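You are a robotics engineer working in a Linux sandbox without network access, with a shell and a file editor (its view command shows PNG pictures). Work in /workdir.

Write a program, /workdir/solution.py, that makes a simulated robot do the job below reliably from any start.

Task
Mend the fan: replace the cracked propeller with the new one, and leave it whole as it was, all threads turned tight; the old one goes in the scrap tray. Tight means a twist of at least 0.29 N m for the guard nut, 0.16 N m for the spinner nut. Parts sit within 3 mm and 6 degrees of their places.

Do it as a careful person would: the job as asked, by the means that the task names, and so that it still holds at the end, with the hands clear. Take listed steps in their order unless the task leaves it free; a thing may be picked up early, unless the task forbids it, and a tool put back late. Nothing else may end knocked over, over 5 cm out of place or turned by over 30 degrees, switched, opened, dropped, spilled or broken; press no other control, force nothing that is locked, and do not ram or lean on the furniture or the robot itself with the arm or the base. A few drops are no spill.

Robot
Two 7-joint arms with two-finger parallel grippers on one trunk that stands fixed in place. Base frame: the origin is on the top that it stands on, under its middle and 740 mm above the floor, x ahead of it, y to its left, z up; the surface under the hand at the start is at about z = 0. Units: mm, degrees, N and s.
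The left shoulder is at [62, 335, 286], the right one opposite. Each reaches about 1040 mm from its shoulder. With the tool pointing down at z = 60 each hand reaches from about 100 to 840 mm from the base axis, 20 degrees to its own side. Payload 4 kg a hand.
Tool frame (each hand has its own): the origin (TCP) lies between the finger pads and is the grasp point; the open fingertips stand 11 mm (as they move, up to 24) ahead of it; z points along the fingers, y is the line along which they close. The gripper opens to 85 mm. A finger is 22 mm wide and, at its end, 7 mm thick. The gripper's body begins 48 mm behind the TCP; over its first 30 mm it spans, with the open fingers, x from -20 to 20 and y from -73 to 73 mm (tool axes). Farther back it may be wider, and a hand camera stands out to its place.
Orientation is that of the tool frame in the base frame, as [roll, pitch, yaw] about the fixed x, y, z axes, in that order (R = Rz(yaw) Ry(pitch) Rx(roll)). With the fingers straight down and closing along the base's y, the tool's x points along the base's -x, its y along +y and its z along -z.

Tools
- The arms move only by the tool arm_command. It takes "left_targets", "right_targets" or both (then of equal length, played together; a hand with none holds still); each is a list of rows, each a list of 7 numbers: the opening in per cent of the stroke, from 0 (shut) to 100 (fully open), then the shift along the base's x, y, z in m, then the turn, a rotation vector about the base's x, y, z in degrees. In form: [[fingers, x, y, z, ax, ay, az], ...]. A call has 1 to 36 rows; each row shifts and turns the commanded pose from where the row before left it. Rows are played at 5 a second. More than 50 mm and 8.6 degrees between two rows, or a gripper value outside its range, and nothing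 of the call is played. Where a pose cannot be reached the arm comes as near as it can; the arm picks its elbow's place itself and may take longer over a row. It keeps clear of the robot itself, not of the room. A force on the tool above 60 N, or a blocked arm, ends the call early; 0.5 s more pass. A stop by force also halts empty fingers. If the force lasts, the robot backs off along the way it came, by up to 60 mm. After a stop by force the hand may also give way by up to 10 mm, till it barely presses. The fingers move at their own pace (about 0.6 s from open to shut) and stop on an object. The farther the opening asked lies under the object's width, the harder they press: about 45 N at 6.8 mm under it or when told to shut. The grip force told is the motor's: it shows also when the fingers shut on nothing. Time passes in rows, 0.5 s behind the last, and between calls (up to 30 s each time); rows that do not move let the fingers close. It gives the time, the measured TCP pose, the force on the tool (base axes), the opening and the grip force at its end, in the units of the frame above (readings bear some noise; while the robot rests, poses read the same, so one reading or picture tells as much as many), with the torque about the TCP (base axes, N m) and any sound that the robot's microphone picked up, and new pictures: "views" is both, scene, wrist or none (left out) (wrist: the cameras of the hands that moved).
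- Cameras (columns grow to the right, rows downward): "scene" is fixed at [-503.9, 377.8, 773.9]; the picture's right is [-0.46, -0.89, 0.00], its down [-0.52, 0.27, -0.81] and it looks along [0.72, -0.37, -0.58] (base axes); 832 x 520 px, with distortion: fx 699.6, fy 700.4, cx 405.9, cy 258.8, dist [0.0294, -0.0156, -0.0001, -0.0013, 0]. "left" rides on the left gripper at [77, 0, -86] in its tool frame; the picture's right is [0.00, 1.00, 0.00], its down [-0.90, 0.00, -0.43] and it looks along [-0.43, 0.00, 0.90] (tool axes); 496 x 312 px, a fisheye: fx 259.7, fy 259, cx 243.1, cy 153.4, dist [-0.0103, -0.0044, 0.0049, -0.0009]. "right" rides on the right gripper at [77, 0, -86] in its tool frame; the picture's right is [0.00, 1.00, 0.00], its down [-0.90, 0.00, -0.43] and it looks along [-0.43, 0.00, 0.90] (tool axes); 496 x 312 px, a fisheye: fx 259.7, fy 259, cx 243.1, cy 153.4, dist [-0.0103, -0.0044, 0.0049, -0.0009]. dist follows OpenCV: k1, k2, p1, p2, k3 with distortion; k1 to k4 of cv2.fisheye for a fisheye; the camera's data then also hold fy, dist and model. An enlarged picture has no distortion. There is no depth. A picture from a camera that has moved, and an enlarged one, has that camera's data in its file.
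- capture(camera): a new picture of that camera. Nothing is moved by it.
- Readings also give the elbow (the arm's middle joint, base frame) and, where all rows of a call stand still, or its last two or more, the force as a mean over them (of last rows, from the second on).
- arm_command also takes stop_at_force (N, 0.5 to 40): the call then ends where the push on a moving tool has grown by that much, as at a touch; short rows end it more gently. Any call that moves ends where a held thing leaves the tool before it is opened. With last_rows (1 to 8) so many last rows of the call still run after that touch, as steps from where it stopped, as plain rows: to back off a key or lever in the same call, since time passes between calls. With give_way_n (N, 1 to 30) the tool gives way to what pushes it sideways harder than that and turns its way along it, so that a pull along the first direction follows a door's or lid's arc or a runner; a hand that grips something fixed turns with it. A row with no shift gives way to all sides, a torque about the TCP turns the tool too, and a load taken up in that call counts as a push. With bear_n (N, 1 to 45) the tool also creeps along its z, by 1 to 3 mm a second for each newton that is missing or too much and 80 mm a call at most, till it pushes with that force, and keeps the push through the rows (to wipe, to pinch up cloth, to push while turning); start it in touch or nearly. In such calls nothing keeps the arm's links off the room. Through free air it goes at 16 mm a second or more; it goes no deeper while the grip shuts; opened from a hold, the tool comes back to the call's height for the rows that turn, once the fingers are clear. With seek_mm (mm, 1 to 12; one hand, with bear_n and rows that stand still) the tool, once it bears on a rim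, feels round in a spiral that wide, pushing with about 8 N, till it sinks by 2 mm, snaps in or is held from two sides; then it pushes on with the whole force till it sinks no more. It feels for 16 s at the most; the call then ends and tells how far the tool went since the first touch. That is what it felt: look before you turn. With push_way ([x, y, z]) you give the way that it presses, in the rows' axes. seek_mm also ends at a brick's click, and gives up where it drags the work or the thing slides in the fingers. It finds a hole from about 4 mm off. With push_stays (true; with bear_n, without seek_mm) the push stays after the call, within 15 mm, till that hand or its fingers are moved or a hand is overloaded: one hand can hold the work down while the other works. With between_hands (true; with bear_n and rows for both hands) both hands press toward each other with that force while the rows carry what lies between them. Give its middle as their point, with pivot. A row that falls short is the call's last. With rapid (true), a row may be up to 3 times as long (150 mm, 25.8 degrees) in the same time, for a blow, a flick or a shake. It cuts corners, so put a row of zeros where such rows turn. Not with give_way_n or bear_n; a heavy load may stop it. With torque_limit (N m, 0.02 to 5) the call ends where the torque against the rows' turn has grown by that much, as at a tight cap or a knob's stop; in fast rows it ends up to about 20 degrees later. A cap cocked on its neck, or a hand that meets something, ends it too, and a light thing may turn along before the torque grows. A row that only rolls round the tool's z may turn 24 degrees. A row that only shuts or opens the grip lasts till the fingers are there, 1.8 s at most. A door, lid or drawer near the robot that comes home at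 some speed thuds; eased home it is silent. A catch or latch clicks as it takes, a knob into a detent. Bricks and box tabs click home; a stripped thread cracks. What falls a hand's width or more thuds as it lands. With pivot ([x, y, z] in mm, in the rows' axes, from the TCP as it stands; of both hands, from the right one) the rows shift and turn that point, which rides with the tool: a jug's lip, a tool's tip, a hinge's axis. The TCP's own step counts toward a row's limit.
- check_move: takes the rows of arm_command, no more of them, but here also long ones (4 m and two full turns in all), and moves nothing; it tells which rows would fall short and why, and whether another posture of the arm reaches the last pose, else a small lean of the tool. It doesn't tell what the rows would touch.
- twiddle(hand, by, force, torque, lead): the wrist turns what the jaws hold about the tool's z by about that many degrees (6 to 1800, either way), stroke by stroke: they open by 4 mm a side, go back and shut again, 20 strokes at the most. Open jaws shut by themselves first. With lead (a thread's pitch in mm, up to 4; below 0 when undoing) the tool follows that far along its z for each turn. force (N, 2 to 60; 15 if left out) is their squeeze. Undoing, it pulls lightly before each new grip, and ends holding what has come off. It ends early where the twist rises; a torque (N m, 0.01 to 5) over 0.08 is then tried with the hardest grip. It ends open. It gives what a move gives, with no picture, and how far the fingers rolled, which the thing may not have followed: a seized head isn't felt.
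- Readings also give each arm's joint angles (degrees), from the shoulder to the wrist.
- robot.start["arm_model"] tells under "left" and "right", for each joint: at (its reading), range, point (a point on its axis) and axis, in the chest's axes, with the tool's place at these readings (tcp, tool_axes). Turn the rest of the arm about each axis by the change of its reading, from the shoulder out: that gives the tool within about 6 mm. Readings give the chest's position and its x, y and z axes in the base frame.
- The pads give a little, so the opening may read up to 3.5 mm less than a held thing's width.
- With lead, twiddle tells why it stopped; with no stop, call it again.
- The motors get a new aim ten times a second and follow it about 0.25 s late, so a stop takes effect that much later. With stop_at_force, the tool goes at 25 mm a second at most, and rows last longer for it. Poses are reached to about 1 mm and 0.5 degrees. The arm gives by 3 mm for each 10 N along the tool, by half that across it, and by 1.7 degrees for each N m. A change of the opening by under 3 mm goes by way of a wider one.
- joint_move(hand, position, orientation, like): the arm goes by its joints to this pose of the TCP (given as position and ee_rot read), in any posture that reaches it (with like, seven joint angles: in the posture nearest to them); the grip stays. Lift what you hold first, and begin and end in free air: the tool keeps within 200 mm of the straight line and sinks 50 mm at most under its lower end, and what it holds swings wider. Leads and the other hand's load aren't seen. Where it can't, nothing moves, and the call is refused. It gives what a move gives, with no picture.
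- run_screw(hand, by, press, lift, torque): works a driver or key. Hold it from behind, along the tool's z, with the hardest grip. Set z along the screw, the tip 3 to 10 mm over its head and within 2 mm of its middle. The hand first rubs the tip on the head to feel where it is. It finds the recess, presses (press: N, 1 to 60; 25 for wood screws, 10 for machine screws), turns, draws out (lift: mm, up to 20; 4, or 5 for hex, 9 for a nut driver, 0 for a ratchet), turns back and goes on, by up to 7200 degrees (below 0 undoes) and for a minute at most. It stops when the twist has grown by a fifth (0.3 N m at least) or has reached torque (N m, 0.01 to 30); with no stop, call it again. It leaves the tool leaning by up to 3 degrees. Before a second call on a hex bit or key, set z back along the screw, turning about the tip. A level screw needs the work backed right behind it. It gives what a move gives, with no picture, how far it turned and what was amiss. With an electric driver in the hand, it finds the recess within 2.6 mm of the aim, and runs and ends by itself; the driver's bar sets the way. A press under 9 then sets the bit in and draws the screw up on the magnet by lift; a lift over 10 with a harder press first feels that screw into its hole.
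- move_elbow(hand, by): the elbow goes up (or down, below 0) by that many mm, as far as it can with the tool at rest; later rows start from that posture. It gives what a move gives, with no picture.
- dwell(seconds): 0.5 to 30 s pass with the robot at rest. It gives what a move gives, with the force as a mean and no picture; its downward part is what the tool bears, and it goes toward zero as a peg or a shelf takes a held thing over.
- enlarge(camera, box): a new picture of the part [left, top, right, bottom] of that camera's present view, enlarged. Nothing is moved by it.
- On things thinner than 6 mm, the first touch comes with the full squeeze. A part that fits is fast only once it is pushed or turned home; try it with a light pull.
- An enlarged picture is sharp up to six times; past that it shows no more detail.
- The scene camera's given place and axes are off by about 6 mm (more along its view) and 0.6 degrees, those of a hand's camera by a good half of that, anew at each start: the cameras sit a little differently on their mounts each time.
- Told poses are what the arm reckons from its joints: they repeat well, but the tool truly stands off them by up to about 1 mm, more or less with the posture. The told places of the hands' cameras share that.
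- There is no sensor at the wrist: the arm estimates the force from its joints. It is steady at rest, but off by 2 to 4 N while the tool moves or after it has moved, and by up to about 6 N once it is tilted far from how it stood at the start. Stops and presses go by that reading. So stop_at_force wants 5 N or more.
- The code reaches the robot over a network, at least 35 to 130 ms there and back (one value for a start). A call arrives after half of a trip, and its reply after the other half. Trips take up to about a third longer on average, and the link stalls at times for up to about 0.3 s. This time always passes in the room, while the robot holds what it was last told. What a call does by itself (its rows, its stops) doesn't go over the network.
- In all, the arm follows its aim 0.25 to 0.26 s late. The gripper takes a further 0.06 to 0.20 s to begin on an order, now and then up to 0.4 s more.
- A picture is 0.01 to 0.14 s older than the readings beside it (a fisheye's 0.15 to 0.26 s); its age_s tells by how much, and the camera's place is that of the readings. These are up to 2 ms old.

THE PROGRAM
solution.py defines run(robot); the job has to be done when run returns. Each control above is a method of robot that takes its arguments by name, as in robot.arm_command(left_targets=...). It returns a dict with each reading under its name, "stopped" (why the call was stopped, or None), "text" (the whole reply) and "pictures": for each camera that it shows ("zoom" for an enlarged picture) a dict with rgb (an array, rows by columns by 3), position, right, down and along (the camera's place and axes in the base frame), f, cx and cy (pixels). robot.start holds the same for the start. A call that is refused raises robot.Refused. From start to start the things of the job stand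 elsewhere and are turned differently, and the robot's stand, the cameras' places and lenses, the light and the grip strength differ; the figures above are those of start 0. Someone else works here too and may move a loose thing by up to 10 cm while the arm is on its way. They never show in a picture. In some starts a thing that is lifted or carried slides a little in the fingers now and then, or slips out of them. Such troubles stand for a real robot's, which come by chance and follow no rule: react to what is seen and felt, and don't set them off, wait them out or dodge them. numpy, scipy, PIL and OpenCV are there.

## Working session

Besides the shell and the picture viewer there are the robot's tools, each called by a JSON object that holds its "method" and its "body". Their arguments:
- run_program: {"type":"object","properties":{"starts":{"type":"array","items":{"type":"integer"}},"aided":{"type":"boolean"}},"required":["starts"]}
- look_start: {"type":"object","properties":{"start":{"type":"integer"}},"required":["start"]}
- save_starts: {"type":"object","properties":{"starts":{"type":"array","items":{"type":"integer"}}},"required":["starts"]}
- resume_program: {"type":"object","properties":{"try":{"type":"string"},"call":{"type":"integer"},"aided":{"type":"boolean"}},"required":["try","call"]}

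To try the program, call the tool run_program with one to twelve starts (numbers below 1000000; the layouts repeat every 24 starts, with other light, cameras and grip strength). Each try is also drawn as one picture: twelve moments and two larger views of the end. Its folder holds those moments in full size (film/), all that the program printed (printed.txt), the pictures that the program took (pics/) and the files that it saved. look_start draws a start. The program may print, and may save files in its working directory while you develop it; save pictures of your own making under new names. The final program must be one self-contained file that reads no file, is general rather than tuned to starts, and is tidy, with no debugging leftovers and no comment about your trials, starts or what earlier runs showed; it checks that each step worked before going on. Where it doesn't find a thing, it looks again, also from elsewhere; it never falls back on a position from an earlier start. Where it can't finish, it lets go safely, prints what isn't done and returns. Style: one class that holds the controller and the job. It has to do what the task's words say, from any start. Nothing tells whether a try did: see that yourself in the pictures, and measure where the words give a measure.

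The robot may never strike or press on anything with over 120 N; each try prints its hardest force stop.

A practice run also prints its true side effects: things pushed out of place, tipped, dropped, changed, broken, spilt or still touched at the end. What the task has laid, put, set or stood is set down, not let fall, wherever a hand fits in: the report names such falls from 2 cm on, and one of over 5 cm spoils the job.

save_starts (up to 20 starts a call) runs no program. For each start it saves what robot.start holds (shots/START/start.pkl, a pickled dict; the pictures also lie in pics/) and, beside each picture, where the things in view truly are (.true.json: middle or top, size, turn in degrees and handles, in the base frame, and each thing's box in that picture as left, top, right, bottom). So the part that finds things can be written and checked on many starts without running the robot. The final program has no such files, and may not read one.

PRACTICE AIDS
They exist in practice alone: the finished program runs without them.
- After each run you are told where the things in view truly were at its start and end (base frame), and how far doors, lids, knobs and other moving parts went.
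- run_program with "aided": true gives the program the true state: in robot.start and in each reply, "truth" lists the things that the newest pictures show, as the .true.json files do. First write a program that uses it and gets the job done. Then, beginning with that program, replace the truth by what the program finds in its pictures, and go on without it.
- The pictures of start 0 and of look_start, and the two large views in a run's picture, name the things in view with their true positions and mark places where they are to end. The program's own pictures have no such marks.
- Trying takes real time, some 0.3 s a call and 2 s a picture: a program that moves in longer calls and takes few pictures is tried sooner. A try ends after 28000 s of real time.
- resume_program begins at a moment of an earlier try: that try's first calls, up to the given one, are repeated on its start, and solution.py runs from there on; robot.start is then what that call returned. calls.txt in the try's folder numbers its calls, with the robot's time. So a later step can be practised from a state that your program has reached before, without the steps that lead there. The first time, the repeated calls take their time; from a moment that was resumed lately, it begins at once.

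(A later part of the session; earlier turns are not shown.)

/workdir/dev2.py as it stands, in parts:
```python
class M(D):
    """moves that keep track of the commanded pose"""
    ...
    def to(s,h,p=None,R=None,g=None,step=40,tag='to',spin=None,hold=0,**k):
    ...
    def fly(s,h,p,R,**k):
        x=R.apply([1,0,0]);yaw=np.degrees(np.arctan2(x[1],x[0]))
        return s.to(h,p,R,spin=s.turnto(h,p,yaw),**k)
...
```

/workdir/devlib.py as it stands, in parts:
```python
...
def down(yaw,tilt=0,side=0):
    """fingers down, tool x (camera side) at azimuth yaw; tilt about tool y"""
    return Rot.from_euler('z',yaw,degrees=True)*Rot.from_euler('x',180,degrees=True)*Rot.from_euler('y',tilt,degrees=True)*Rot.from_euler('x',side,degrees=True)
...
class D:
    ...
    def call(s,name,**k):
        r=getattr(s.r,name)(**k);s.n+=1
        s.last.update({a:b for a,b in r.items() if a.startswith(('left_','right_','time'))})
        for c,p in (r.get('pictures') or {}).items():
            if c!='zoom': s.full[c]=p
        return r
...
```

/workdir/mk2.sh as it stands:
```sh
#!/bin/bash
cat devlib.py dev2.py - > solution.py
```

View /workdir/v/a.png

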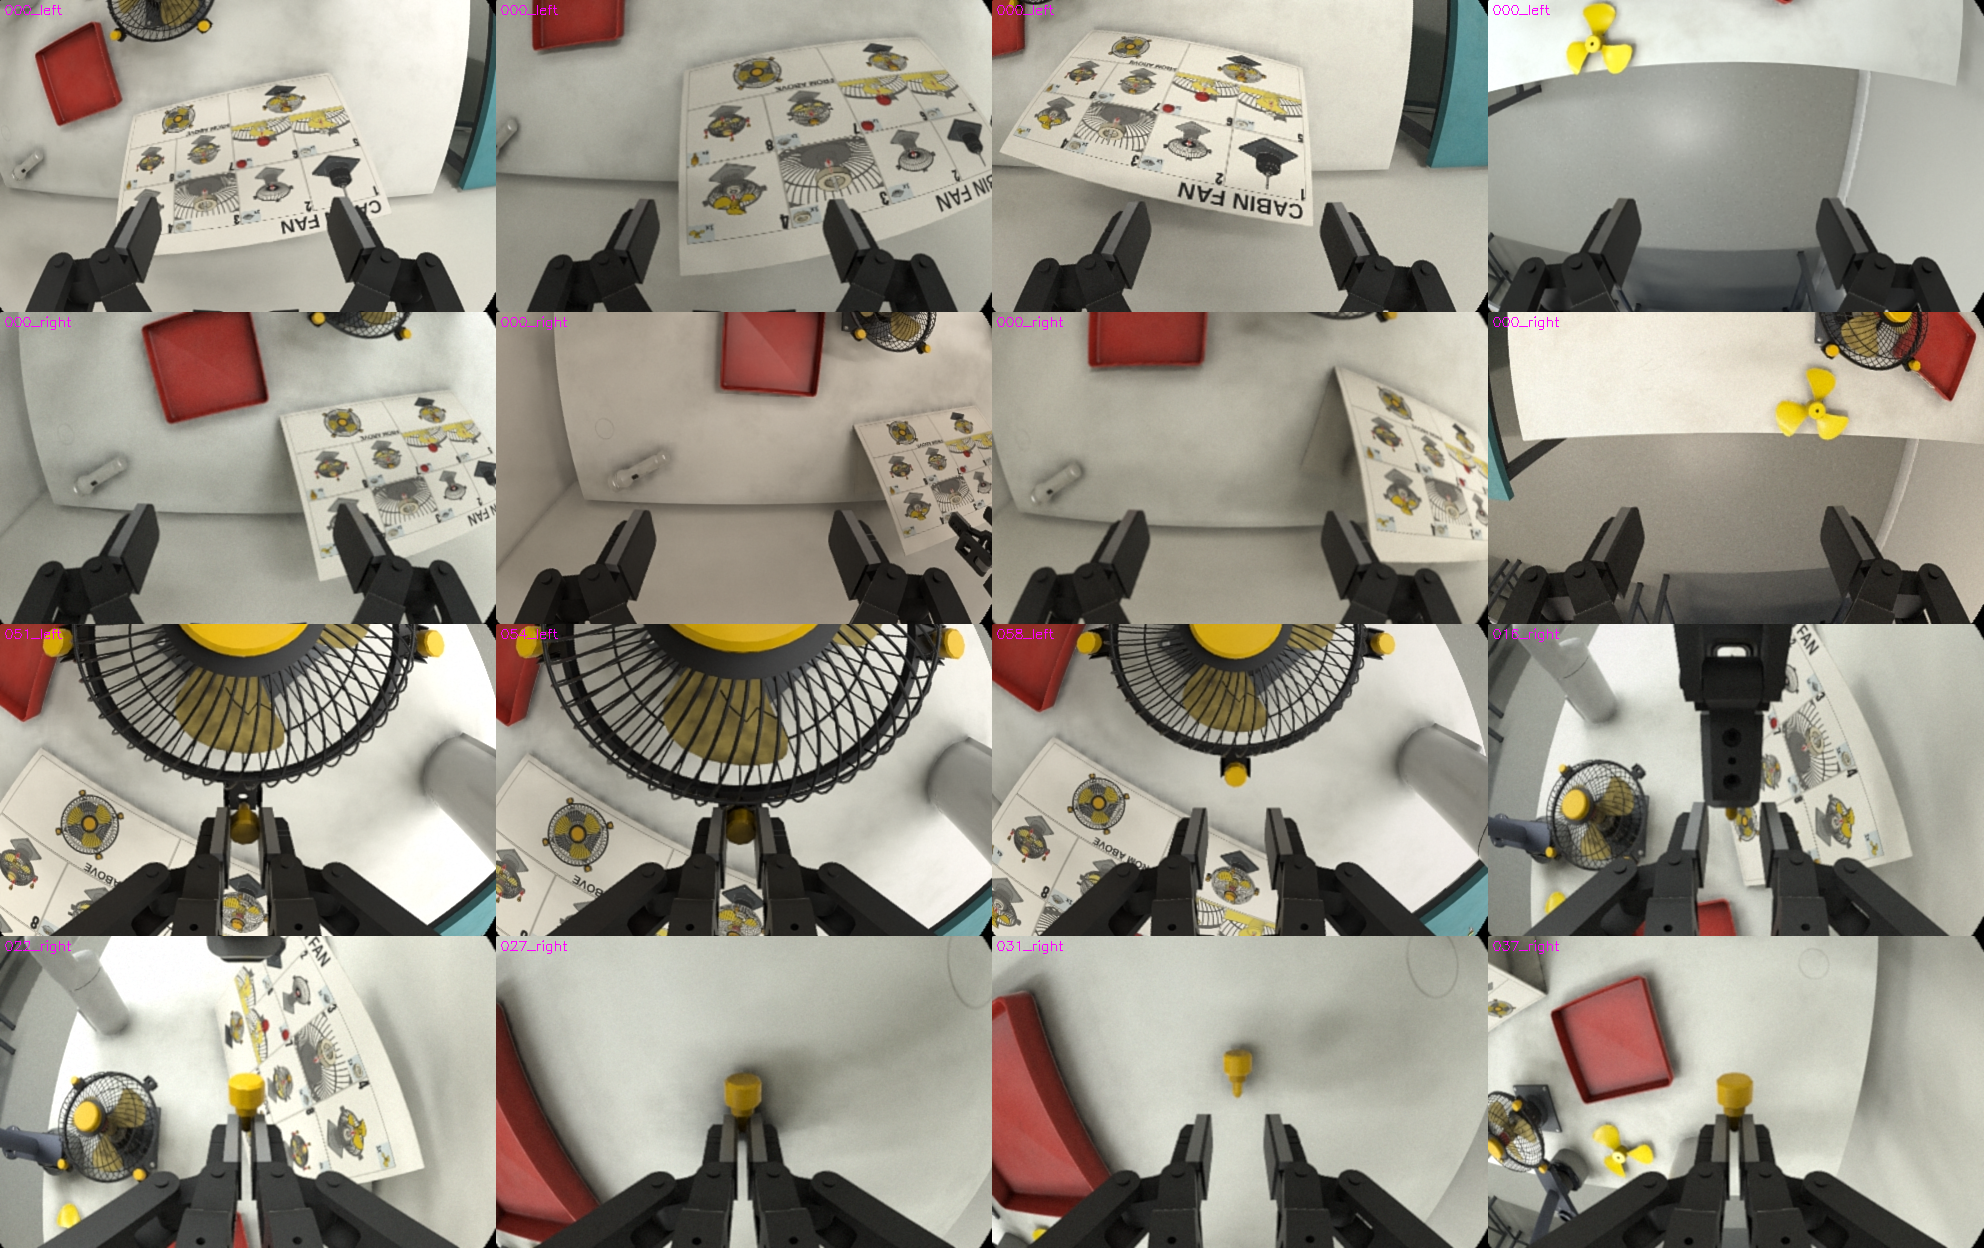

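```bash
cd /workdir; ./mk2.sh <<'EOF'
def run(robot):
    d=M(robot);out={'start':robot.start['pictures']};T={}
    def note(r):
        t=r.get('truth');t=t['things'] if isinstance(t,dict) else t
        for x in t or []: T[x['name']]=x
    def cap(c,key):
        r=d.call('capture',camera=c);note(r);out[key]=r['pictures'][c];d.full[c]=out[key]
    note(robot.start)
    S={'left':1,'right':-1}
    for h in S: d.fly(h,[340,330*S[h],430],down(0,12))
    for h in S: cap(h,h+'_front')
    for h in S: d.fly(h,[340,330*S[h],430],down(0,-14));cap(h,h+'_back')
    cap('scene','scene')
    F=np.array(T['domed wire guard']['centre'][:2])
    for h in S:
        b=np.array([60,330*S[h]]);az=np.degrees(np.arctan2(*(F-b)[::-1]))
        for i,(z,dy) in enumerate([(330,0),(225,-80),(225,80)]):
            if i==1: d.to(h,[*F,280])
            d.fly(h,[*F,z],down(az+dy));cap(h,f'{h}_cal{i}')
        d.to(h,[*F,350]);d.fly(h,[340,330*S[h],430],down(0))
    out['truth']=T
    pickle.dump(out,open('data.pkl','wb'))
EOF
```

```text
(no output)
```

{"method": "run_program", "body": {"starts": [27,28,30,33,34,37,40,43,45,46], "aided": true}}

```text
start 27: the program ran to its end; ended at 50 s after 27 calls; force stops 0; side effects: none; picture: runs/015_start27/film.png
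truly, at the start (base frame, mm): lower wire guard middle [160.0, 50.0, 90.0], turned -90.0 degrees; new propeller middle [26.0, -172.0, 13.0], turned 55.0 degrees; domed wire guard middle [160.0, 50.0, 137.0], turned -90.0 degrees; guard nut middle [160.0, 50.0, 79.0], turned -90.0 degrees; spinner nut middle [160.0, 50.0, 135.0], turned -90.0 degrees; rim pin middle [232.0, -22.0, 111.0], turned -90.0 degrees; rim pin middle [232.0, 122.0, 111.0], turned -90.0 degrees; rim pin middle [88.0, 122.0, 111.0], turned -90.0 degrees; rim pin middle [88.0, -22.0, 111.0], turned -90.0 degrees; cracked propeller middle [157.0, 45.0, 107.0], turned -90.0 degrees; scrap top [338.0, -136.0, 4.0], turned -60.0 degrees; leaflet middle [442.0, 373.0, 133.0], turned -101.0 degrees; scrap tray middle [338.0, -136.0, 15.0], turned -60.0 degrees
truly, at the end (base frame, mm): lower wire guard middle [160.0, 50.0, 90.0], turned -90.0 degrees; new propeller middle [26.0, -172.0, 13.0], turned 55.0 degrees; domed wire guard middle [160.0, 50.0, 137.0], turned -90.0 degrees; guard nut middle [160.0, 50.0, 79.0], turned -90.0 degrees; spinner nut middle [160.0, 50.0, 135.0], turned -90.0 degrees; rim pin middle [232.0, -22.0, 111.0], turned -90.0 degrees; rim pin middle [232.0, 122.0, 111.0], turned -90.0 degrees; rim pin middle [88.0, 122.0, 111.0], turned -90.0 degrees; rim pin middle [88.0, -22.0, 111.0], turned -90.0 degrees; cracked propeller middle [157.0, 45.0, 107.0], turned -90.0 degrees; scrap top [338.0, -136.0, 4.0], turned -60.0 degrees; leaflet middle [442.0, 373.0, 133.0], turned -101.0 degrees
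.1, 327.9, 706.1]
[13] to t=21.2 left p=[159.1, 49.2, 224.8] r=[180.0, -0.2, -150.2] F=[0.8, 0.4, 2.1] T=[-0.08, -0.04, 0.15] w=85.2 ff=0.1 stop=None []
      err [-0.9 -0.8 -0.2] [-0.1   0.17  0.15] q [31.3, 7.5, -42.7, 117.3, 5.9, 57.2, 73.3] [107.0, 310.1, 703.9]
[15] to t=26.0 left p=[160.0, 49.7, 225.1] r=[-180.0, 0.0, 9.9] F=[0.8, 0.9, 0.4] T=[-0.17, 0.09, -0.14] w=85.2 ff=0.1 stop=None []
      err [ 0.  -0.3  0.1] [0.   0.   0.25] q [46.4, 5.8, -25.8, 117.6, 3.1, 57.2, -83.6] [92.0, 304.9, 705.0]
[17] to t=27.6 left p=[158.8, 49.9, 349.5] r=[179.9, -0.1, 9.7] F=[1.0, 0.3, 0.2] T=[-0.01, 0.03, -0.11] w=85.2 ff=0.1 stop=None []
      err [-1.2 -0.1 -0.5] [-0.08 -0.12  0.05] q [44.4, -1.4, -25.1, 100.0, -0.5, 81.2, -79.0] [55.1, 343.9, 705.9]
[18] to t=30.1 left p=[339.0, 330.0, 429.7] r=[-180.0, -0.1, 0.0] F=[1.0, 0.2, 0.9] T=[-0.07, -0.05, 0.06] w=85.2 ff=0.1 stop=None []
      err [-1.   0.  -0.3] [ 0.  -0.1  0. ] q [20.9, -5.5, 18.6, 88.9, 1.7, 96.1, -2.2] [26.0, 349.0, 705.1]
[19] to t=33.9 right p=[160.9, 50.9, 330.0] r=[180.0, -0.1, 75.3] F=[-0.6, 0.8, -0.9] T=[-0.08, -0.13, -0.02] w=85.2 ff=0.1 stop=None []
      err [0.9 0.9 0. ] [ 0.1  -0.03  0.04] q [37.9, 17.7, -50.3, 87.9, 13.7, 80.7, -13.7] [162.0, -260.0, 687.9]
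[21] to t=35.9 right p=[160.0, 51.4, 280.0] r=[180.0, -0.1, 75.3] F=[0.7, 0.7, -0.2] T=[0.01, -0.16, 0.24] w=85.2 ff=0.0 stop=None []
      err [0.  1.4 0. ] [ 0.1  -0.03  0.04] q [39.0, 19.8, -49.0, 95.0, 15.6, 72.2, -15.8] [172.0, -248.8, 683.2]
[22] to t=38.7 right p=[159.3, 51.5, 224.5] r=[179.7, 0.0, -4.9] F=[1.1, 0.0, -0.3] T=[0.1, -0.01, 0.21] w=85.2 ff=0.0 stop=None []
      err [-0.7  1.5 -0.5] [-0.3   0.03 -0.16] q [53.7, 19.4, -28.4, 101.8, 10.3, 61.6, -90.6] [146.1, -223.0, 684.0]
[24] to t=43.6 right p=[160.3, 51.8, 224.7] r=[-179.9, -0.1, 155.5] F=[0.9, 0.4, -0.5] T=[-0.02, 0.09, 0.14] w=85.2 ff=0.1 stop=None []
      err [ 0.3  1.8 -0.3] [-0.05  0.13  0.24] q [29.3, 33.8, -70.6, 101.2, 33.8, 69.9, 46.2] [264.8, -226.2, 639.1]
[26] to t=45.2 right p=[160.2, 51.1, 349.6] r=[-180.0, -0.2, 155.3] F=[0.4, 0.0, -0.9] T=[0.21, -0.05, 0.02] w=85.2 ff=0.0 stop=None []
      err [ 0.2  1.1 -0.4] [0.08 0.18 0.04] q [26.5, 27.4, -76.7, 84.5, 26.5, 88.8, 53.2] [233.0, -255.2, 662.0]
[27] to t=49.9 right p=[339.9, -328.7, 429.1] r=[-179.7, 0.1, 0.0] F=[-0.1, 0.1, -1.1] T=[0.03, -0.08, 0.06] w=85.2 ff=0.0 stop=None []
      err [-0.1  1.3 -0.9] [ 0.3  0.1 -0. ] q [-51.1, -4.9, -44.6, 87.2, -3.8, 96.4, 6.3] [28.9, -303.0, 705.0]

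start 28: the program ran to its end; ended at 49 s after 27 calls; force stops 0; side effects: none; picture: runs/015_start28/film.png
truly, at the start (base frame, mm): lower wire guard middle [160.0, 50.0, 90.0], turned -90.0 degrees; new propeller middle [50.0, -190.0, 13.0], turned 102.0 degrees; domed wire guard middle [160.0, 50.0, 137.0], turned -90.0 degrees; guard nut middle [160.0, 50.0, 79.0], turned -90.0 degrees; spinner nut middle [160.0, 50.0, 135.0], turned -90.0 degrees; rim pin middle [232.0, -22.0, 111.0], turned -90.0 degrees; rim pin middle [232.0, 122.0, 111.0], turned -90.0 degrees; rim pin middle [88.0, 122.0, 111.0], turned -90.0 degrees; rim pin middle [88.0, -22.0, 111.0], turned -90.0 degrees; cracked propeller middle [157.0, 45.0, 107.0], turned -90.0 degrees; scrap top [287.0, -172.0, 4.0], turned -61.0 degrees; leaflet middle [492.0, 298.0, 133.0], turned -92.0 degrees; scrap tray middle [287.0, -172.0, 15.0], turned -61.0 degrees
truly, at the end (base frame, mm): lower wire guard middle [160.0, 50.0, 90.0], turned -90.0 degrees; new propeller middle [50.0, -190.0, 13.0], turned 102.0 degrees; domed wire guard middle [160.0, 50.0, 137.0], turned -90.0 degrees; guard nut middle [160.0, 50.0, 79.0], turned -90.0 degrees; spinner nut middle [160.0, 50.0, 135.0], turned -90.0 degrees; rim pin middle [232.0, -22.0, 111.0], turned -90.0 degrees; rim pin middle [232.0, 122.0, 111.0], turned -90.0 degrees; rim pin middle [88.0, 122.0, 111.0], turned -90.0 degrees; rim pin middle [88.0, -22.0, 111.0], turned -90.0 degrees; cracked propeller middle [157.0, 45.0, 107.0], turned -90.0 degrees; scrap top [287.0, -172.0, 4.0], turned -61.0 degrees; leaflet middle [492.0, 298.0, 133.0], turned -92.0 degrees
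2.0] [79.1, 330.0, 706.0]
[13] to t=20.9 left p=[160.6, 49.4, 224.5] r=[179.8, 0.0, -150.4] F=[-0.5, 1.6, -2.6] T=[-0.17, -0.08, 0.21] w=85.1 ff=0.0 stop=None []
      err [ 0.6 -0.6 -0.5] [ 0.17  0.1  -0.05] q [16.2, 11.9, -61.8, 116.8, 12.3, 58.3, 66.3] [140.0, 315.8, 699.1]
[15] to t=25.9 left p=[160.8, 49.1, 224.9] r=[179.9, 0.1, 10.0] F=[-0.3, -0.4, 0.1] T=[0.1, -0.12, 0.03] w=85.1 ff=0.2 stop=None []
      err [ 0.8 -0.9 -0.1] [-0.12  0.08  0.35] q [38.3, 6.7, -34.5, 117.3, 4.4, 57.2, -85.0] [100.0, 307.0, 704.0]
[17] to t=27.4 left p=[159.9, 49.5, 349.6] r=[179.8, 0.1, 9.8] F=[-0.1, 2.0, 0.7] T=[-0.29, 0.08, -0.09] w=85.1 ff=0.0 stop=None []
      err [-0.1 -0.5 -0.4] [-0.21  0.06  0.15] q [35.6, -1.3, -33.2, 99.7, -0.8, 81.2, -78.5] [53.0, 343.1, 705.9]
[18] to t=29.9 left p=[340.3, 329.6, 429.4] r=[-179.9, 0.0, -0.1] F=[0.3, 0.5, -1.2] T=[-0.15, 0.1, 0.12] w=85.1 ff=0.0 stop=None []
      err [ 0.3 -0.4 -0.6] [ 0.1 -0.  -0.1] q [12.6, -4.8, 11.3, 88.6, 1.0, 96.2, -1.1] [27.9, 343.1, 704.8]
[19] to t=33.7 right p=[161.2, 49.5, 330.2] r=[179.8, -0.2, 75.2] F=[0.9, 0.4, -1.4] T=[-0.1, 0.15, 0.07] w=85.1 ff=0.1 stop=None []
      err [ 1.2 -0.5  0.2] [ 0.14 -0.24 -0.06] q [52.1, 13.5, -29.4, 88.6, 6.9, 79.4, -6.8] [124.1, -258.9, 695.9]
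[21] to t=35.6 right p=[160.9, 50.7, 280.1] r=[179.8, -0.2, 75.2] F=[-1.2, -0.1, -2.0] T=[-0.05, -0.09, 0.0] w=85.1 ff=0.1 stop=None []
      err [0.9 0.7 0.1] [ 0.14 -0.24 -0.06] q [52.5, 15.6, -29.2, 95.6, 8.2, 70.7, -8.3] [132.1, -246.0, 691.9]
[22] to t=38.2 right p=[161.2, 50.1, 225.6] r=[179.9, 0.2, -4.7] F=[-3.2, 0.4, -0.5] T=[-0.1, -0.47, 0.09] w=85.1 ff=0.0 stop=None []
      err [1.2 0.1 0.6] [-0.08  0.21  0.04] q [64.0, 17.4, -13.9, 102.4, 4.5, 60.9, -84.2] [118.8, -221.0, 688.1]
[24] to t=42.9 right p=[161.3, 50.4, 225.7] r=[179.8, 0.1, 155.5] F=[1.0, 1.0, -0.8] T=[-0.15, 0.21, 0.06] w=85.1 ff=0.0 stop=None []
      err [1.3 0.4 0.7] [ 0.14 -0.17  0.24] q [40.3, 23.3, -47.8, 101.8, 19.4, 63.2, 60.9] [189.1, -231.0, 673.9]
[26] to t=44.4 right p=[161.3, 50.2, 350.5] r=[179.8, -0.1, 155.3] F=[-0.6, -1.1, -1.9] T=[0.2, 0.04, 0.05] w=85.1 ff=0.2 stop=None []
      err [1.3 0.2 0.5] [0.22 0.01 0.04] q [37.5, 17.0, -50.8, 84.9, 13.1, 84.1, 67.0] [158.8, -264.0, 690.0]
[27] to t=49.0 right p=[341.2, -330.7, 430.0] r=[-179.8, 0.1, -0.2] F=[-1.2, -0.6, -0.4] T=[0.07, -0.14, 0.07] w=85.1 ff=0.0 stop=None []
      err [ 1.2 -0.7  0. ] [ 0.2  0.1 -0.2] q [-10.7, -4.0, -9.0, 87.7, -0.9, 96.3, 1.4] [29.0, -329.9, 706.0]

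start 30: the program ran to its end; ended at 47 s after 27 calls; force stops 0; side effects: none; picture: runs/015_start30/film.png
truly, at the start (base frame, mm): lower wire guard middle [160.0, -150.0, 90.0], turned -90.0 degrees; new propeller middle [51.0, -520.0, 13.0], turned 23.0 degrees; domed wire guard middle [160.0, -150.0, 137.0], turned -90.0 degrees; guard nut middle [160.0, -150.0, 79.0], turned -90.0 degrees; spinner nut middle [160.0, -150.0, 135.0], turned -90.0 degrees; rim pin middle [232.0, -222.0, 111.0], turned -90.0 degrees; rim pin middle [232.0, -78.0, 111.0], turned -90.0 degrees; rim pin middle [88.0, -78.0, 111.0], turned -90.0 degrees; rim pin middle [88.0, -222.0, 111.0], turned -90.0 degrees; cracked propeller middle [157.0, -155.0, 107.0], turned -90.0 degrees; scrap top [344.0, -422.0, 4.0], turned -63.0 degrees; scrap tray middle [344.0, -422.0, 15.0], turned -63.0 degrees; leaflet middle [428.0, -18.0, 133.0], turned -102.0 degrees; torch middle [530.0, -650.0, 22.0], turned -65.0 degrees
truly, at the end (base frame, mm): lower wire guard middle [160.0, -150.0, 90.0], turned -90.0 degrees; new propeller middle [51.0, -520.0, 13.0], turned 23.0 degrees; domed wire guard middle [160.0, -150.0, 137.0], turned -90.0 degrees; guard nut middle [160.0, -150.0, 79.0], turned -90.0 degrees; rim pin middle [232.0, -222.0, 111.0], turned -90.0 degrees; rim pin middle [232.0, -78.0, 111.0], turned -90.0 degrees; rim pin middle [88.0, -78.0, 111.0], turned -90.0 degrees; rim pin middle [88.0, -222.0, 111.0], turned -90.0 degrees; cracked propeller middle [157.0, -155.0, 107.0], turned -90.0 degrees; scrap top [344.0, -422.0, 4.0], turned -63.0 degrees; scrap tray middle [344.0, -422.0, 15.0], turned -63.0 degrees
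0]
[13] to t=21.1 left p=[158.9, -149.1, 225.9] r=[-179.9, 0.0, -158.2] F=[0.1, 0.2, 0.6] T=[-0.06, 0.26, -0.02] w=85.3 ff=0.0 stop=None []
      err [-1.1  0.9  0.9] [-0.09 -0.04  0.03] q [58.7, 32.0, -31.9, 83.6, 17.4, 69.3, 65.4] [180.2, 144.9, 643.9]
[15] to t=25.7 left p=[158.7, -148.8, 225.8] r=[-179.9, 0.0, 1.7] F=[-0.8, 0.5, 0.4] T=[-0.04, 0.11, 0.22] w=85.3 ff=0.0 stop=None []
      err [-1.3  1.2  0.8] [ 0.1   0.   -0.07] q [81.4, 28.2, 5.0, 84.5, -2.6, 67.5, -77.7] [95.2, 134.0, 655.9]
[17] to t=27.3 left p=[159.3, -148.5, 350.9] r=[-180.0, 0.1, 1.7] F=[0.3, 0.1, -0.6] T=[0.08, 0.24, -0.06] w=85.3 ff=0.0 stop=None []
      err [-0.7  1.5  0.9] [-0.    0.1  -0.07] q [82.3, 24.4, 7.1, 67.2, -3.0, 88.6, -77.4] [88.9, 158.0, 668.9]
[18] to t=30.6 left p=[338.2, 330.8, 430.7] r=[179.7, -0.1, -0.2] F=[-0.9, -1.4, -0.4] T=[0.23, -0.14, -0.01] w=85.3 ff=0.0 stop=None []
      err [-1.8  0.8  0.7] [-0.3 -0.1 -0.2] q [50.8, -8.5, 43.0, 89.5, 5.6, 96.6, -7.2] [28.9, 379.0, 703.0]
[19] to t=33.4 right p=[160.6, -149.6, 328.9] r=[-179.8, 0.0, 61.0] F=[0.1, 0.5, -0.2] T=[-0.05, 0.14, 0.19] w=85.3 ff=0.1 stop=None []
      err [ 0.6  0.4 -1.1] [0.1  0.17 0.05] q [49.5, -14.2, -7.7, 114.1, -2.1, 79.9, 4.4] [-3.0, -411.9, 693.9]
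[21] to t=34.4 right p=[160.7, -149.6, 279.2] r=[-179.8, 0.0, 60.9] F=[-1.8, 0.6, -0.4] T=[-0.08, -0.11, 0.13] w=85.3 ff=0.1 stop=None []
      err [ 0.7  0.4 -0.8] [ 0.1   0.17 -0.05] q [49.1, -12.1, -8.6, 122.1, -2.2, 69.9, 4.2] [6.2, -400.8, 697.0]
[22] to t=37.0 right p=[161.0, -149.3, 224.9] r=[179.9, 0.0, -19.4] F=[-0.6, 1.0, 0.1] T=[-0.23, -0.17, 0.23] w=85.3 ff=0.1 stop=None []
      err [ 1.   0.7 -0.1] [-0.09  0.03 -0.35] q [37.7, -7.9, -19.6, 129.7, -3.1, 57.9, -74.8] [16.0, -370.8, 701.8]
[24] to t=41.8 right p=[160.6, -149.4, 224.6] r=[179.7, 0.0, 140.9] F=[-0.5, 0.5, 0.2] T=[-0.25, -0.03, 0.24] w=85.3 ff=0.0 stop=None []
      err [ 0.6  0.6 -0.4] [ 0.23 -0.19 -0.05] q [55.3, -8.1, -4.5, 130.5, -0.7, 57.4, 81.6] [30.0, -382.9, 701.9]
[26] to t=43.3 right p=[161.1, -149.8, 349.6] r=[179.6, -0.1, 140.8] F=[-1.5, 1.1, 0.3] T=[-0.22, -0.14, 0.23] w=85.3 ff=0.1 stop=None []
      err [ 1.1  0.2 -0.4] [ 0.37 -0.17 -0.15] q [58.1, -14.8, -1.6, 110.9, -0.4, 83.5, 81.2] [6.9, -425.0, 693.1]
[27] to t=47.5 right p=[340.9, -330.0, 428.2] r=[179.9, 0.1, -0.2] F=[-1.0, 2.1, 0.0] T=[-0.58, -0.01, 0.02] w=85.3 ff=0.1 stop=None []
      err [ 0.9  0.  -1.8] [-0.1  0.1 -0.2] q [17.8, -4.9, 16.0, 88.8, 1.4, 96.1, -1.9] [29.1, -345.9, 704.8]

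start 33: the program ran to its end; ended at 49 s after 27 calls; force stops 0; side effects: none; picture: runs/015_start33/film.png
truly, at the start (base frame, mm): lower wire guard middle [160.0, -50.0, 90.0], turned -90.0 degrees; new propeller middle [-16.0, -164.0, 13.0], turned 5.0 degrees; thrust washer middle [160.0, -50.0, 123.0], turned -90.0 degrees; domed wire guard middle [160.0, -50.0, 137.0], turned -90.0 degrees; guard nut middle [160.0, -50.0, 79.0], turned -90.0 degrees; spinner nut middle [160.0, -50.0, 135.0], turned -90.0 degrees; rim pin middle [232.0, -122.0, 111.0], turned -90.0 degrees; rim pin middle [232.0, 22.0, 111.0], turned -90.0 degrees; rim pin middle [88.0, 22.0, 111.0], turned -90.0 degrees; rim pin middle [88.0, -122.0, 111.0], turned -90.0 degrees; cracked propeller middle [157.0, -55.0, 107.0], turned -90.0 degrees; scrap top [309.0, -333.0, 4.0], turned -118.0 degrees; leaflet middle [475.0, 64.0, 133.0], turned -99.0 degrees; scrap tray middle [309.0, -333.0, 15.0], turned -118.0 degrees; torch middle [530.0, -550.0, 22.0], turned -65.0 degrees
truly, at the end (base frame, mm): lower wire guard middle [160.0, -50.0, 90.0], turned -90.0 degrees; new propeller middle [-16.0, -164.0, 13.0], turned 5.0 degrees; domed wire guard middle [160.0, -50.0, 137.0], turned -90.0 degrees; guard nut middle [160.0, -50.0, 79.0], turned -90.0 degrees; spinner nut middle [160.0, -50.0, 135.0], turned -90.0 degrees; rim pin middle [232.0, -122.0, 111.0], turned -90.0 degrees; rim pin middle [232.0, 22.0, 111.0], turned -90.0 degrees; rim pin middle [88.0, 22.0, 111.0], turned -90.0 degrees; rim pin middle [88.0, -122.0, 111.0], turned -90.0 degrees; cracked propeller middle [157.0, -55.0, 107.0], turned -90.0 degrees; scrap top [309.0, -333.0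, 4.0], turned -118.0 degrees; scrap tray middle [309.0, -333.0, 15.0], turned -118.0 degrees
 669.1]
[13] to t=22.3 left p=[159.7, -50.9, 224.8] r=[-179.9, -0.1, -155.4] F=[0.0, -0.4, 1.0] T=[0.02, 0.19, 0.14] w=85.1 ff=0.1 stop=None []
      err [-0.3 -0.9 -0.2] [-0.13  0.05 -0.14] q [26.6, 41.6, -82.2, 101.4, 42.7, 76.2, 36.9] [311.1, 217.0, 604.0]
[15] to t=27.1 left p=[159.9, -51.0, 225.0] r=[-179.9, 0.0, 4.7] F=[-0.4, -0.8, -0.6] T=[0.01, 0.01, -0.05] w=85.1 ff=0.1 stop=None []
      err [-0.1 -1.   0. ] [ 0.1   0.01 -0.04] q [46.1, 21.3, -39.1, 101.8, 15.0, 62.4, -95.1] [168.0, 226.9, 679.0]
[17] to t=28.7 left p=[160.1, -50.4, 349.4] r=[-180.0, 0.0, 4.7] F=[0.1, -0.8, 0.2] T=[0.09, 0.05, 0.09] w=85.1 ff=0.2 stop=None []
      err [ 0.1 -0.4 -0.6] [ 0.    0.   -0.04] q [44.8, 15.0, -40.1, 85.0, 9.7, 83.6, -89.7] [139.0, 261.2, 693.1]
[18] to t=32.2 left p=[340.3, 327.5, 429.1] r=[-179.9, 0.0, -0.1] F=[-2.3, -1.4, 0.7] T=[0.08, -0.3, 0.02] w=85.1 ff=0.0 stop=None []
      err [ 0.3 -2.5 -0.9] [ 0.1 -0.  -0.1] q [3.5, -4.5, 2.8, 88.4, 0.3, 96.1, -0.5] [27.9, 336.9, 705.2]
[19] to t=34.9 right p=[159.2, -50.2, 328.9] r=[-180.0, 0.1, 70.3] F=[-0.1, 0.1, -0.6] T=[-0.07, 0.03, -0.03] w=85.1 ff=0.1 stop=None []
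      err [-0.8 -0.2 -1.1] [-0.09  0.03 -0.05] q [48.5, -0.8, -21.2, 103.2, -0.3, 77.6, 0.6] [59.0, -340.1, 707.0]
[21] to t=35.9 right p=[160.5, -50.2, 278.8] r=[-180.0, 0.2, 70.3] F=[1.0, -0.6, 0.1] T=[0.08, 0.27, -0.23] w=85.1 ff=0.1 stop=None []
      err [ 0.5 -0.2 -1.2] [-0.19  0.07 -0.05] q [48.6, 1.7, -21.8, 110.5, 0.6, 68.2, -0.4] [71.1, -325.8, 705.8]
[22] to t=38.7 right p=[160.2, -50.7, 223.4] r=[-179.8, 0.1, -9.8] F=[-0.5, -0.1, 0.0] T=[-0.24, 0.07, -0.31] w=85.1 ff=0.1 stop=None []
      err [ 0.2 -0.7 -1.6] [ 0.21  0.06 -0.15] q [52.2, 5.3, -19.1, 118.2, 1.9, 56.6, -82.1] [87.1, -305.0, 704.9]
[24] to t=43.5 right p=[159.7, -50.0, 224.3] r=[179.8, 0.2, 150.5] F=[-0.3, 0.2, -1.2] T=[0.1, -0.04, -0.16] w=85.1 ff=0.0 stop=None []
      err [-0.3  0.  -0.7] [ 0.08 -0.27  0.15] q [43.3, 6.0, -29.3, 117.8, 3.7, 56.9, 76.0] [94.0, -306.1, 705.0]
[26] to t=44.9 right p=[159.9, -50.7, 349.1] r=[179.7, 0.1, 150.4] F=[-0.4, -1.3, -1.1] T=[0.2, 0.09, -0.37] w=85.1 ff=0.0 stop=None []
      err [-0.1 -0.7 -0.9] [ 0.21 -0.24  0.05] q [40.8, -1.6, -28.3, 100.1, -0.6, 81.0, 81.4] [53.0, -344.0, 705.9]
[27] to t=49.3 right p=[340.3, -330.1, 428.8] r=[-179.9, -0.1, -0.1] F=[-0.7, 1.0, 0.6] T=[-0.12, 0.09, -0.17] w=85.1 ff=0.0 stop=None []
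      err [ 0.3 -0.1 -1.2] [ 0.1 -0.1 -0.1] q [1.1, -4.6, 1.4, 88.5, 0.0, 95.9, 0.1] [26.9, -336.1, 705.1]

start 34: the program ran to its end; ended at 49 s after 27 calls; force stops 0; side effects: none; picture: runs/015_start34/film.png
truly, at the start (base frame, mm): lower wire guard middle [160.0, 150.0, 90.0], turned -90.0 degrees; new propeller middle [54.0, -158.0, 13.0], turned 100.0 degrees; domed wire guard middle [160.0, 150.0, 137.0], turned -90.0 degrees; guard nut middle [160.0, 150.0, 79.0], turned -90.0 degrees; spinner nut middle [160.0, 150.0, 135.0], turned -90.0 degrees; rim pin middle [232.0, 78.0, 111.0], turned -90.0 degrees; rim pin middle [232.0, 222.0, 111.0], turned -90.0 degrees; rim pin middle [88.0, 222.0, 111.0], turned -90.0 degrees; rim pin middle [88.0, 78.0, 111.0], turned -90.0 degrees; cracked propeller middle [157.0, 145.0, 107.0], turned -90.0 degrees; scrap top [281.0, -162.0, 4.0], turned -78.0 degrees; leaflet middle [417.0, 476.0, 133.0], turned -81.0 degrees
truly, at the end (base frame, mm): lower wire guard middle [160.0, 150.0, 90.0], turned -90.0 degrees; new propeller middle [54.0, -158.0, 13.0], turned 100.0 degrees; domed wire guard middle [160.0, 150.0, 137.0], turned -90.0 degrees; guard nut middle [160.0, 150.0, 79.0], turned -90.0 degrees; spinner nut middle [160.0, 150.0, 135.0], turned -90.0 degrees; rim pin middle [232.0, 78.0, 111.0], turned -90.0 degrees; rim pin middle [232.0, 222.0, 111.0], turned -90.0 degrees; rim pin middle [88.0, 222.0, 111.0], turned -90.0 degrees; rim pin middle [88.0, 78.0, 111.0], turned -90.0 degrees; cracked propeller middle [157.0, 145.0, 107.0], turned -90.0 degrees; scrap top [281.0, -162.0, 4.0], turned -78.0 degrees; leaflet middle [417.0, 476.0, 133.0], turned -81.0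 degrees
0] [0.9, 397.0, 696.9]
[13] to t=20.4 left p=[160.3, 149.1, 225.5] r=[180.0, 0.0, -141.0] F=[0.6, -0.5, 0.7] T=[0.14, 0.15, 0.09] w=85.1 ff=0.0 stop=None []
      err [ 0.3 -0.9  0.5] [ 0.   -0.   -0.05] q [56.4, -8.0, -3.6, 130.2, -0.6, 57.8, 81.4] [31.9, 382.2, 702.2]
[15] to t=25.2 left p=[160.2, 149.5, 225.5] r=[179.9, 0.2, 19.1] F=[0.9, -0.9, 0.5] T=[0.26, 0.27, 0.0] w=85.1 ff=0.1 stop=None []
      err [ 0.2 -0.5  0.5] [-0.16  0.16  0.05] q [36.9, -8.2, -19.9, 129.8, -3.5, 58.0, -73.8] [14.1, 371.9, 701.9]
[17] to t=26.6 left p=[161.1, 149.7, 350.7] r=[179.8, 0.1, 18.8] F=[0.6, -0.3, 0.2] T=[0.06, 0.15, -0.12] w=85.1 ff=0.1 stop=None []
      err [ 1.1 -0.3  0.7] [-0.22  0.03 -0.25] q [37.7, -15.1, -15.5, 110.3, -4.2, 84.1, -71.1] [-25.2, 403.0, 692.0]
[18] to t=28.7 left p=[340.3, 330.2, 429.7] r=[-179.9, 0.0, 0.3] F=[1.1, -0.6, 0.2] T=[0.07, 0.06, 0.0] w=85.1 ff=0.0 stop=None []
      err [ 0.3  0.2 -0.3] [0.1 0.  0.3] q [28.0, -5.6, 24.8, 88.9, 2.4, 96.2, -3.4] [29.1, 352.9, 705.1]
[19] to t=32.8 right p=[159.6, 150.8, 331.2] r=[179.9, 0.0, 78.3] F=[0.6, 0.6, -1.1] T=[-0.26, 0.08, -0.04] w=85.1 ff=0.1 stop=None []
      err [-0.4  0.8  1.2] [-0.02 -0.1   0.07] q [67.9, 26.2, -17.5, 69.3, 7.7, 85.6, -5.9] [135.1, -162.1, 664.0]
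[21] to t=33.9 right p=[159.8, 151.3, 280.1] r=[179.9, 0.1, 78.3] F=[0.4, 0.5, 0.4] T=[-0.16, 0.25, -0.15] w=85.1 ff=0.1 stop=None []
      err [-0.2  1.3  0.1] [-0.12 -0.08  0.07] q [67.5, 27.6, -17.4, 76.7, 8.2, 77.1, -6.6] [138.9, -153.9, 660.0]
[22] to t=37.4 right p=[158.8, 151.6, 226.0] r=[180.0, 0.3, -1.6] F=[-0.5, 1.1, -0.7] T=[-0.29, 0.08, -0.14] w=85.1 ff=0.1 stop=None []
      err [-1.2  1.6  1. ] [0.01 0.3  0.17] q [78.3, 28.6, 0.3, 83.9, -0.5, 67.7, -79.4] [105.9, -134.0, 655.1]
[24] to t=42.0 right p=[159.1, 151.2, 225.2] r=[180.0, 0.0, 158.2] F=[-0.7, -0.3, -0.9] T=[0.05, 0.11, -0.06] w=85.1 ff=0.1 stop=None []
      err [-0.9  1.2  0.2] [ 0.    0.   -0.03] q [55.7, 33.7, -37.6, 83.1, 21.1, 70.4, 62.5] [195.1, -144.0, 638.0]
[26] to t=44.1 right p=[159.2, 151.3, 349.4] r=[180.0, 0.0, 158.2] F=[-0.5, 0.4, 0.2] T=[-0.24, 0.1, -0.14] w=85.1 ff=0.1 stop=None []
      err [-0.8  1.3 -0.6] [ 0.    0.   -0.03] q [56.9, 29.6, -39.2, 65.6, 18.2, 90.6, 66.1] [177.0, -161.9, 654.0]
[27] to t=48.8 right p=[339.2, -328.9, 429.0] r=[-180.0, 0.2, 0.1] F=[0.0, 1.0, -0.8] T=[-0.18, 0.28, 0.01] w=85.1 ff=0.1 stop=None []
      err [-0.8  1.1 -1. ] [-0.   0.2  0.1] q [4.1, -4.5, 3.7, 88.4, 0.3, 96.3, -0.3] [28.1, -337.9, 704.9]

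start 37: the program ran to its end; ended at 48 s after 27 calls; force stops 0; side effects: none; picture: runs/015_start37/film.png
truly, at the start (base frame, mm): lower wire guard middle [160.0, -150.0, 90.0], turned -90.0 degrees; new propeller middle [-12.0, -175.0, 13.0], turned -122.0 degrees; domed wire guard middle [160.0, -150.0, 137.0], turned -90.0 degrees; guard nut middle [160.0, -150.0, 79.0], turned -90.0 degrees; spinner nut middle [160.0, -150.0, 135.0], turned -90.0 degrees; rim pin middle [232.0, -222.0, 111.0], turned -90.0 degrees; rim pin middle [232.0, -78.0, 111.0], turned -90.0 degrees; rim pin middle [88.0, -78.0, 111.0], turned -90.0 degrees; rim pin middle [88.0, -222.0, 111.0], turned -90.0 degrees; cracked propeller middle [157.0, -155.0, 107.0], turned -90.0 degrees; scrap top [238.0, -338.0, 4.0], turned -82.0 degrees; leaflet middle [455.0, 185.0, 133.0], turned -101.0 degrees
truly, at the end (base frame, mm): lower wire guard middle [160.0, -150.0, 90.0], turned -90.0 degrees; new propeller middle [-12.0, -175.0, 13.0], turned -122.0 degrees; domed wire guard middle [160.0, -150.0, 137.0], turned -90.0 degrees; guard nut middle [160.0, -150.0, 79.0], turned -90.0 degrees; spinner nut middle [160.0, -150.0, 135.0], turned -90.0 degrees; rim pin middle [232.0, -222.0, 111.0], turned -90.0 degrees; rim pin middle [232.0, -78.0, 111.0], turned -90.0 degrees; rim pin middle [88.0, -78.0, 111.0], turned -90.0 degrees; rim pin middle [88.0, -222.0, 111.0], turned -90.0 degrees; cracked propeller middle [157.0, -155.0, 107.0], turned -90.0 degrees; scrap top [238.0, -338.0, 4.0], turned -82.0 degrees; leaflet middle [455.0, 185.0, 133.0], turned -101.0 degrees; scrap tray middle [238.0, -338.0, 15.0], turned -82.0 degrees

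[13] to t=21.5 left p=[159.5, -150.1, 226.0] r=[-179.8, 0.2, -158.4] F=[0.5, 1.5, -0.6] T=[-0.15, 0.05, -0.02] w=85.1 ff=0.0 stop=None []
      err [-0.5 -0.1  1. ] [-0.11 -0.26 -0.17] q [53.7, 34.5, -41.6, 83.2, 23.7, 71.1, 60.4] [205.0, 145.0, 634.8]
[15] to t=26.4 left p=[159.3, -149.7, 226.2] r=[179.9, 0.1, 1.8] F=[0.9, 0.8, -1.0] T=[-0.01, 0.12, 0.01] w=85.1 ff=0.1 stop=None []
      err [-0.7  0.3  1.2] [-0.1   0.1   0.03] q [76.3, 28.3, -2.9, 84.3, 1.4, 67.3, -81.2] [112.9, 138.1, 655.9]
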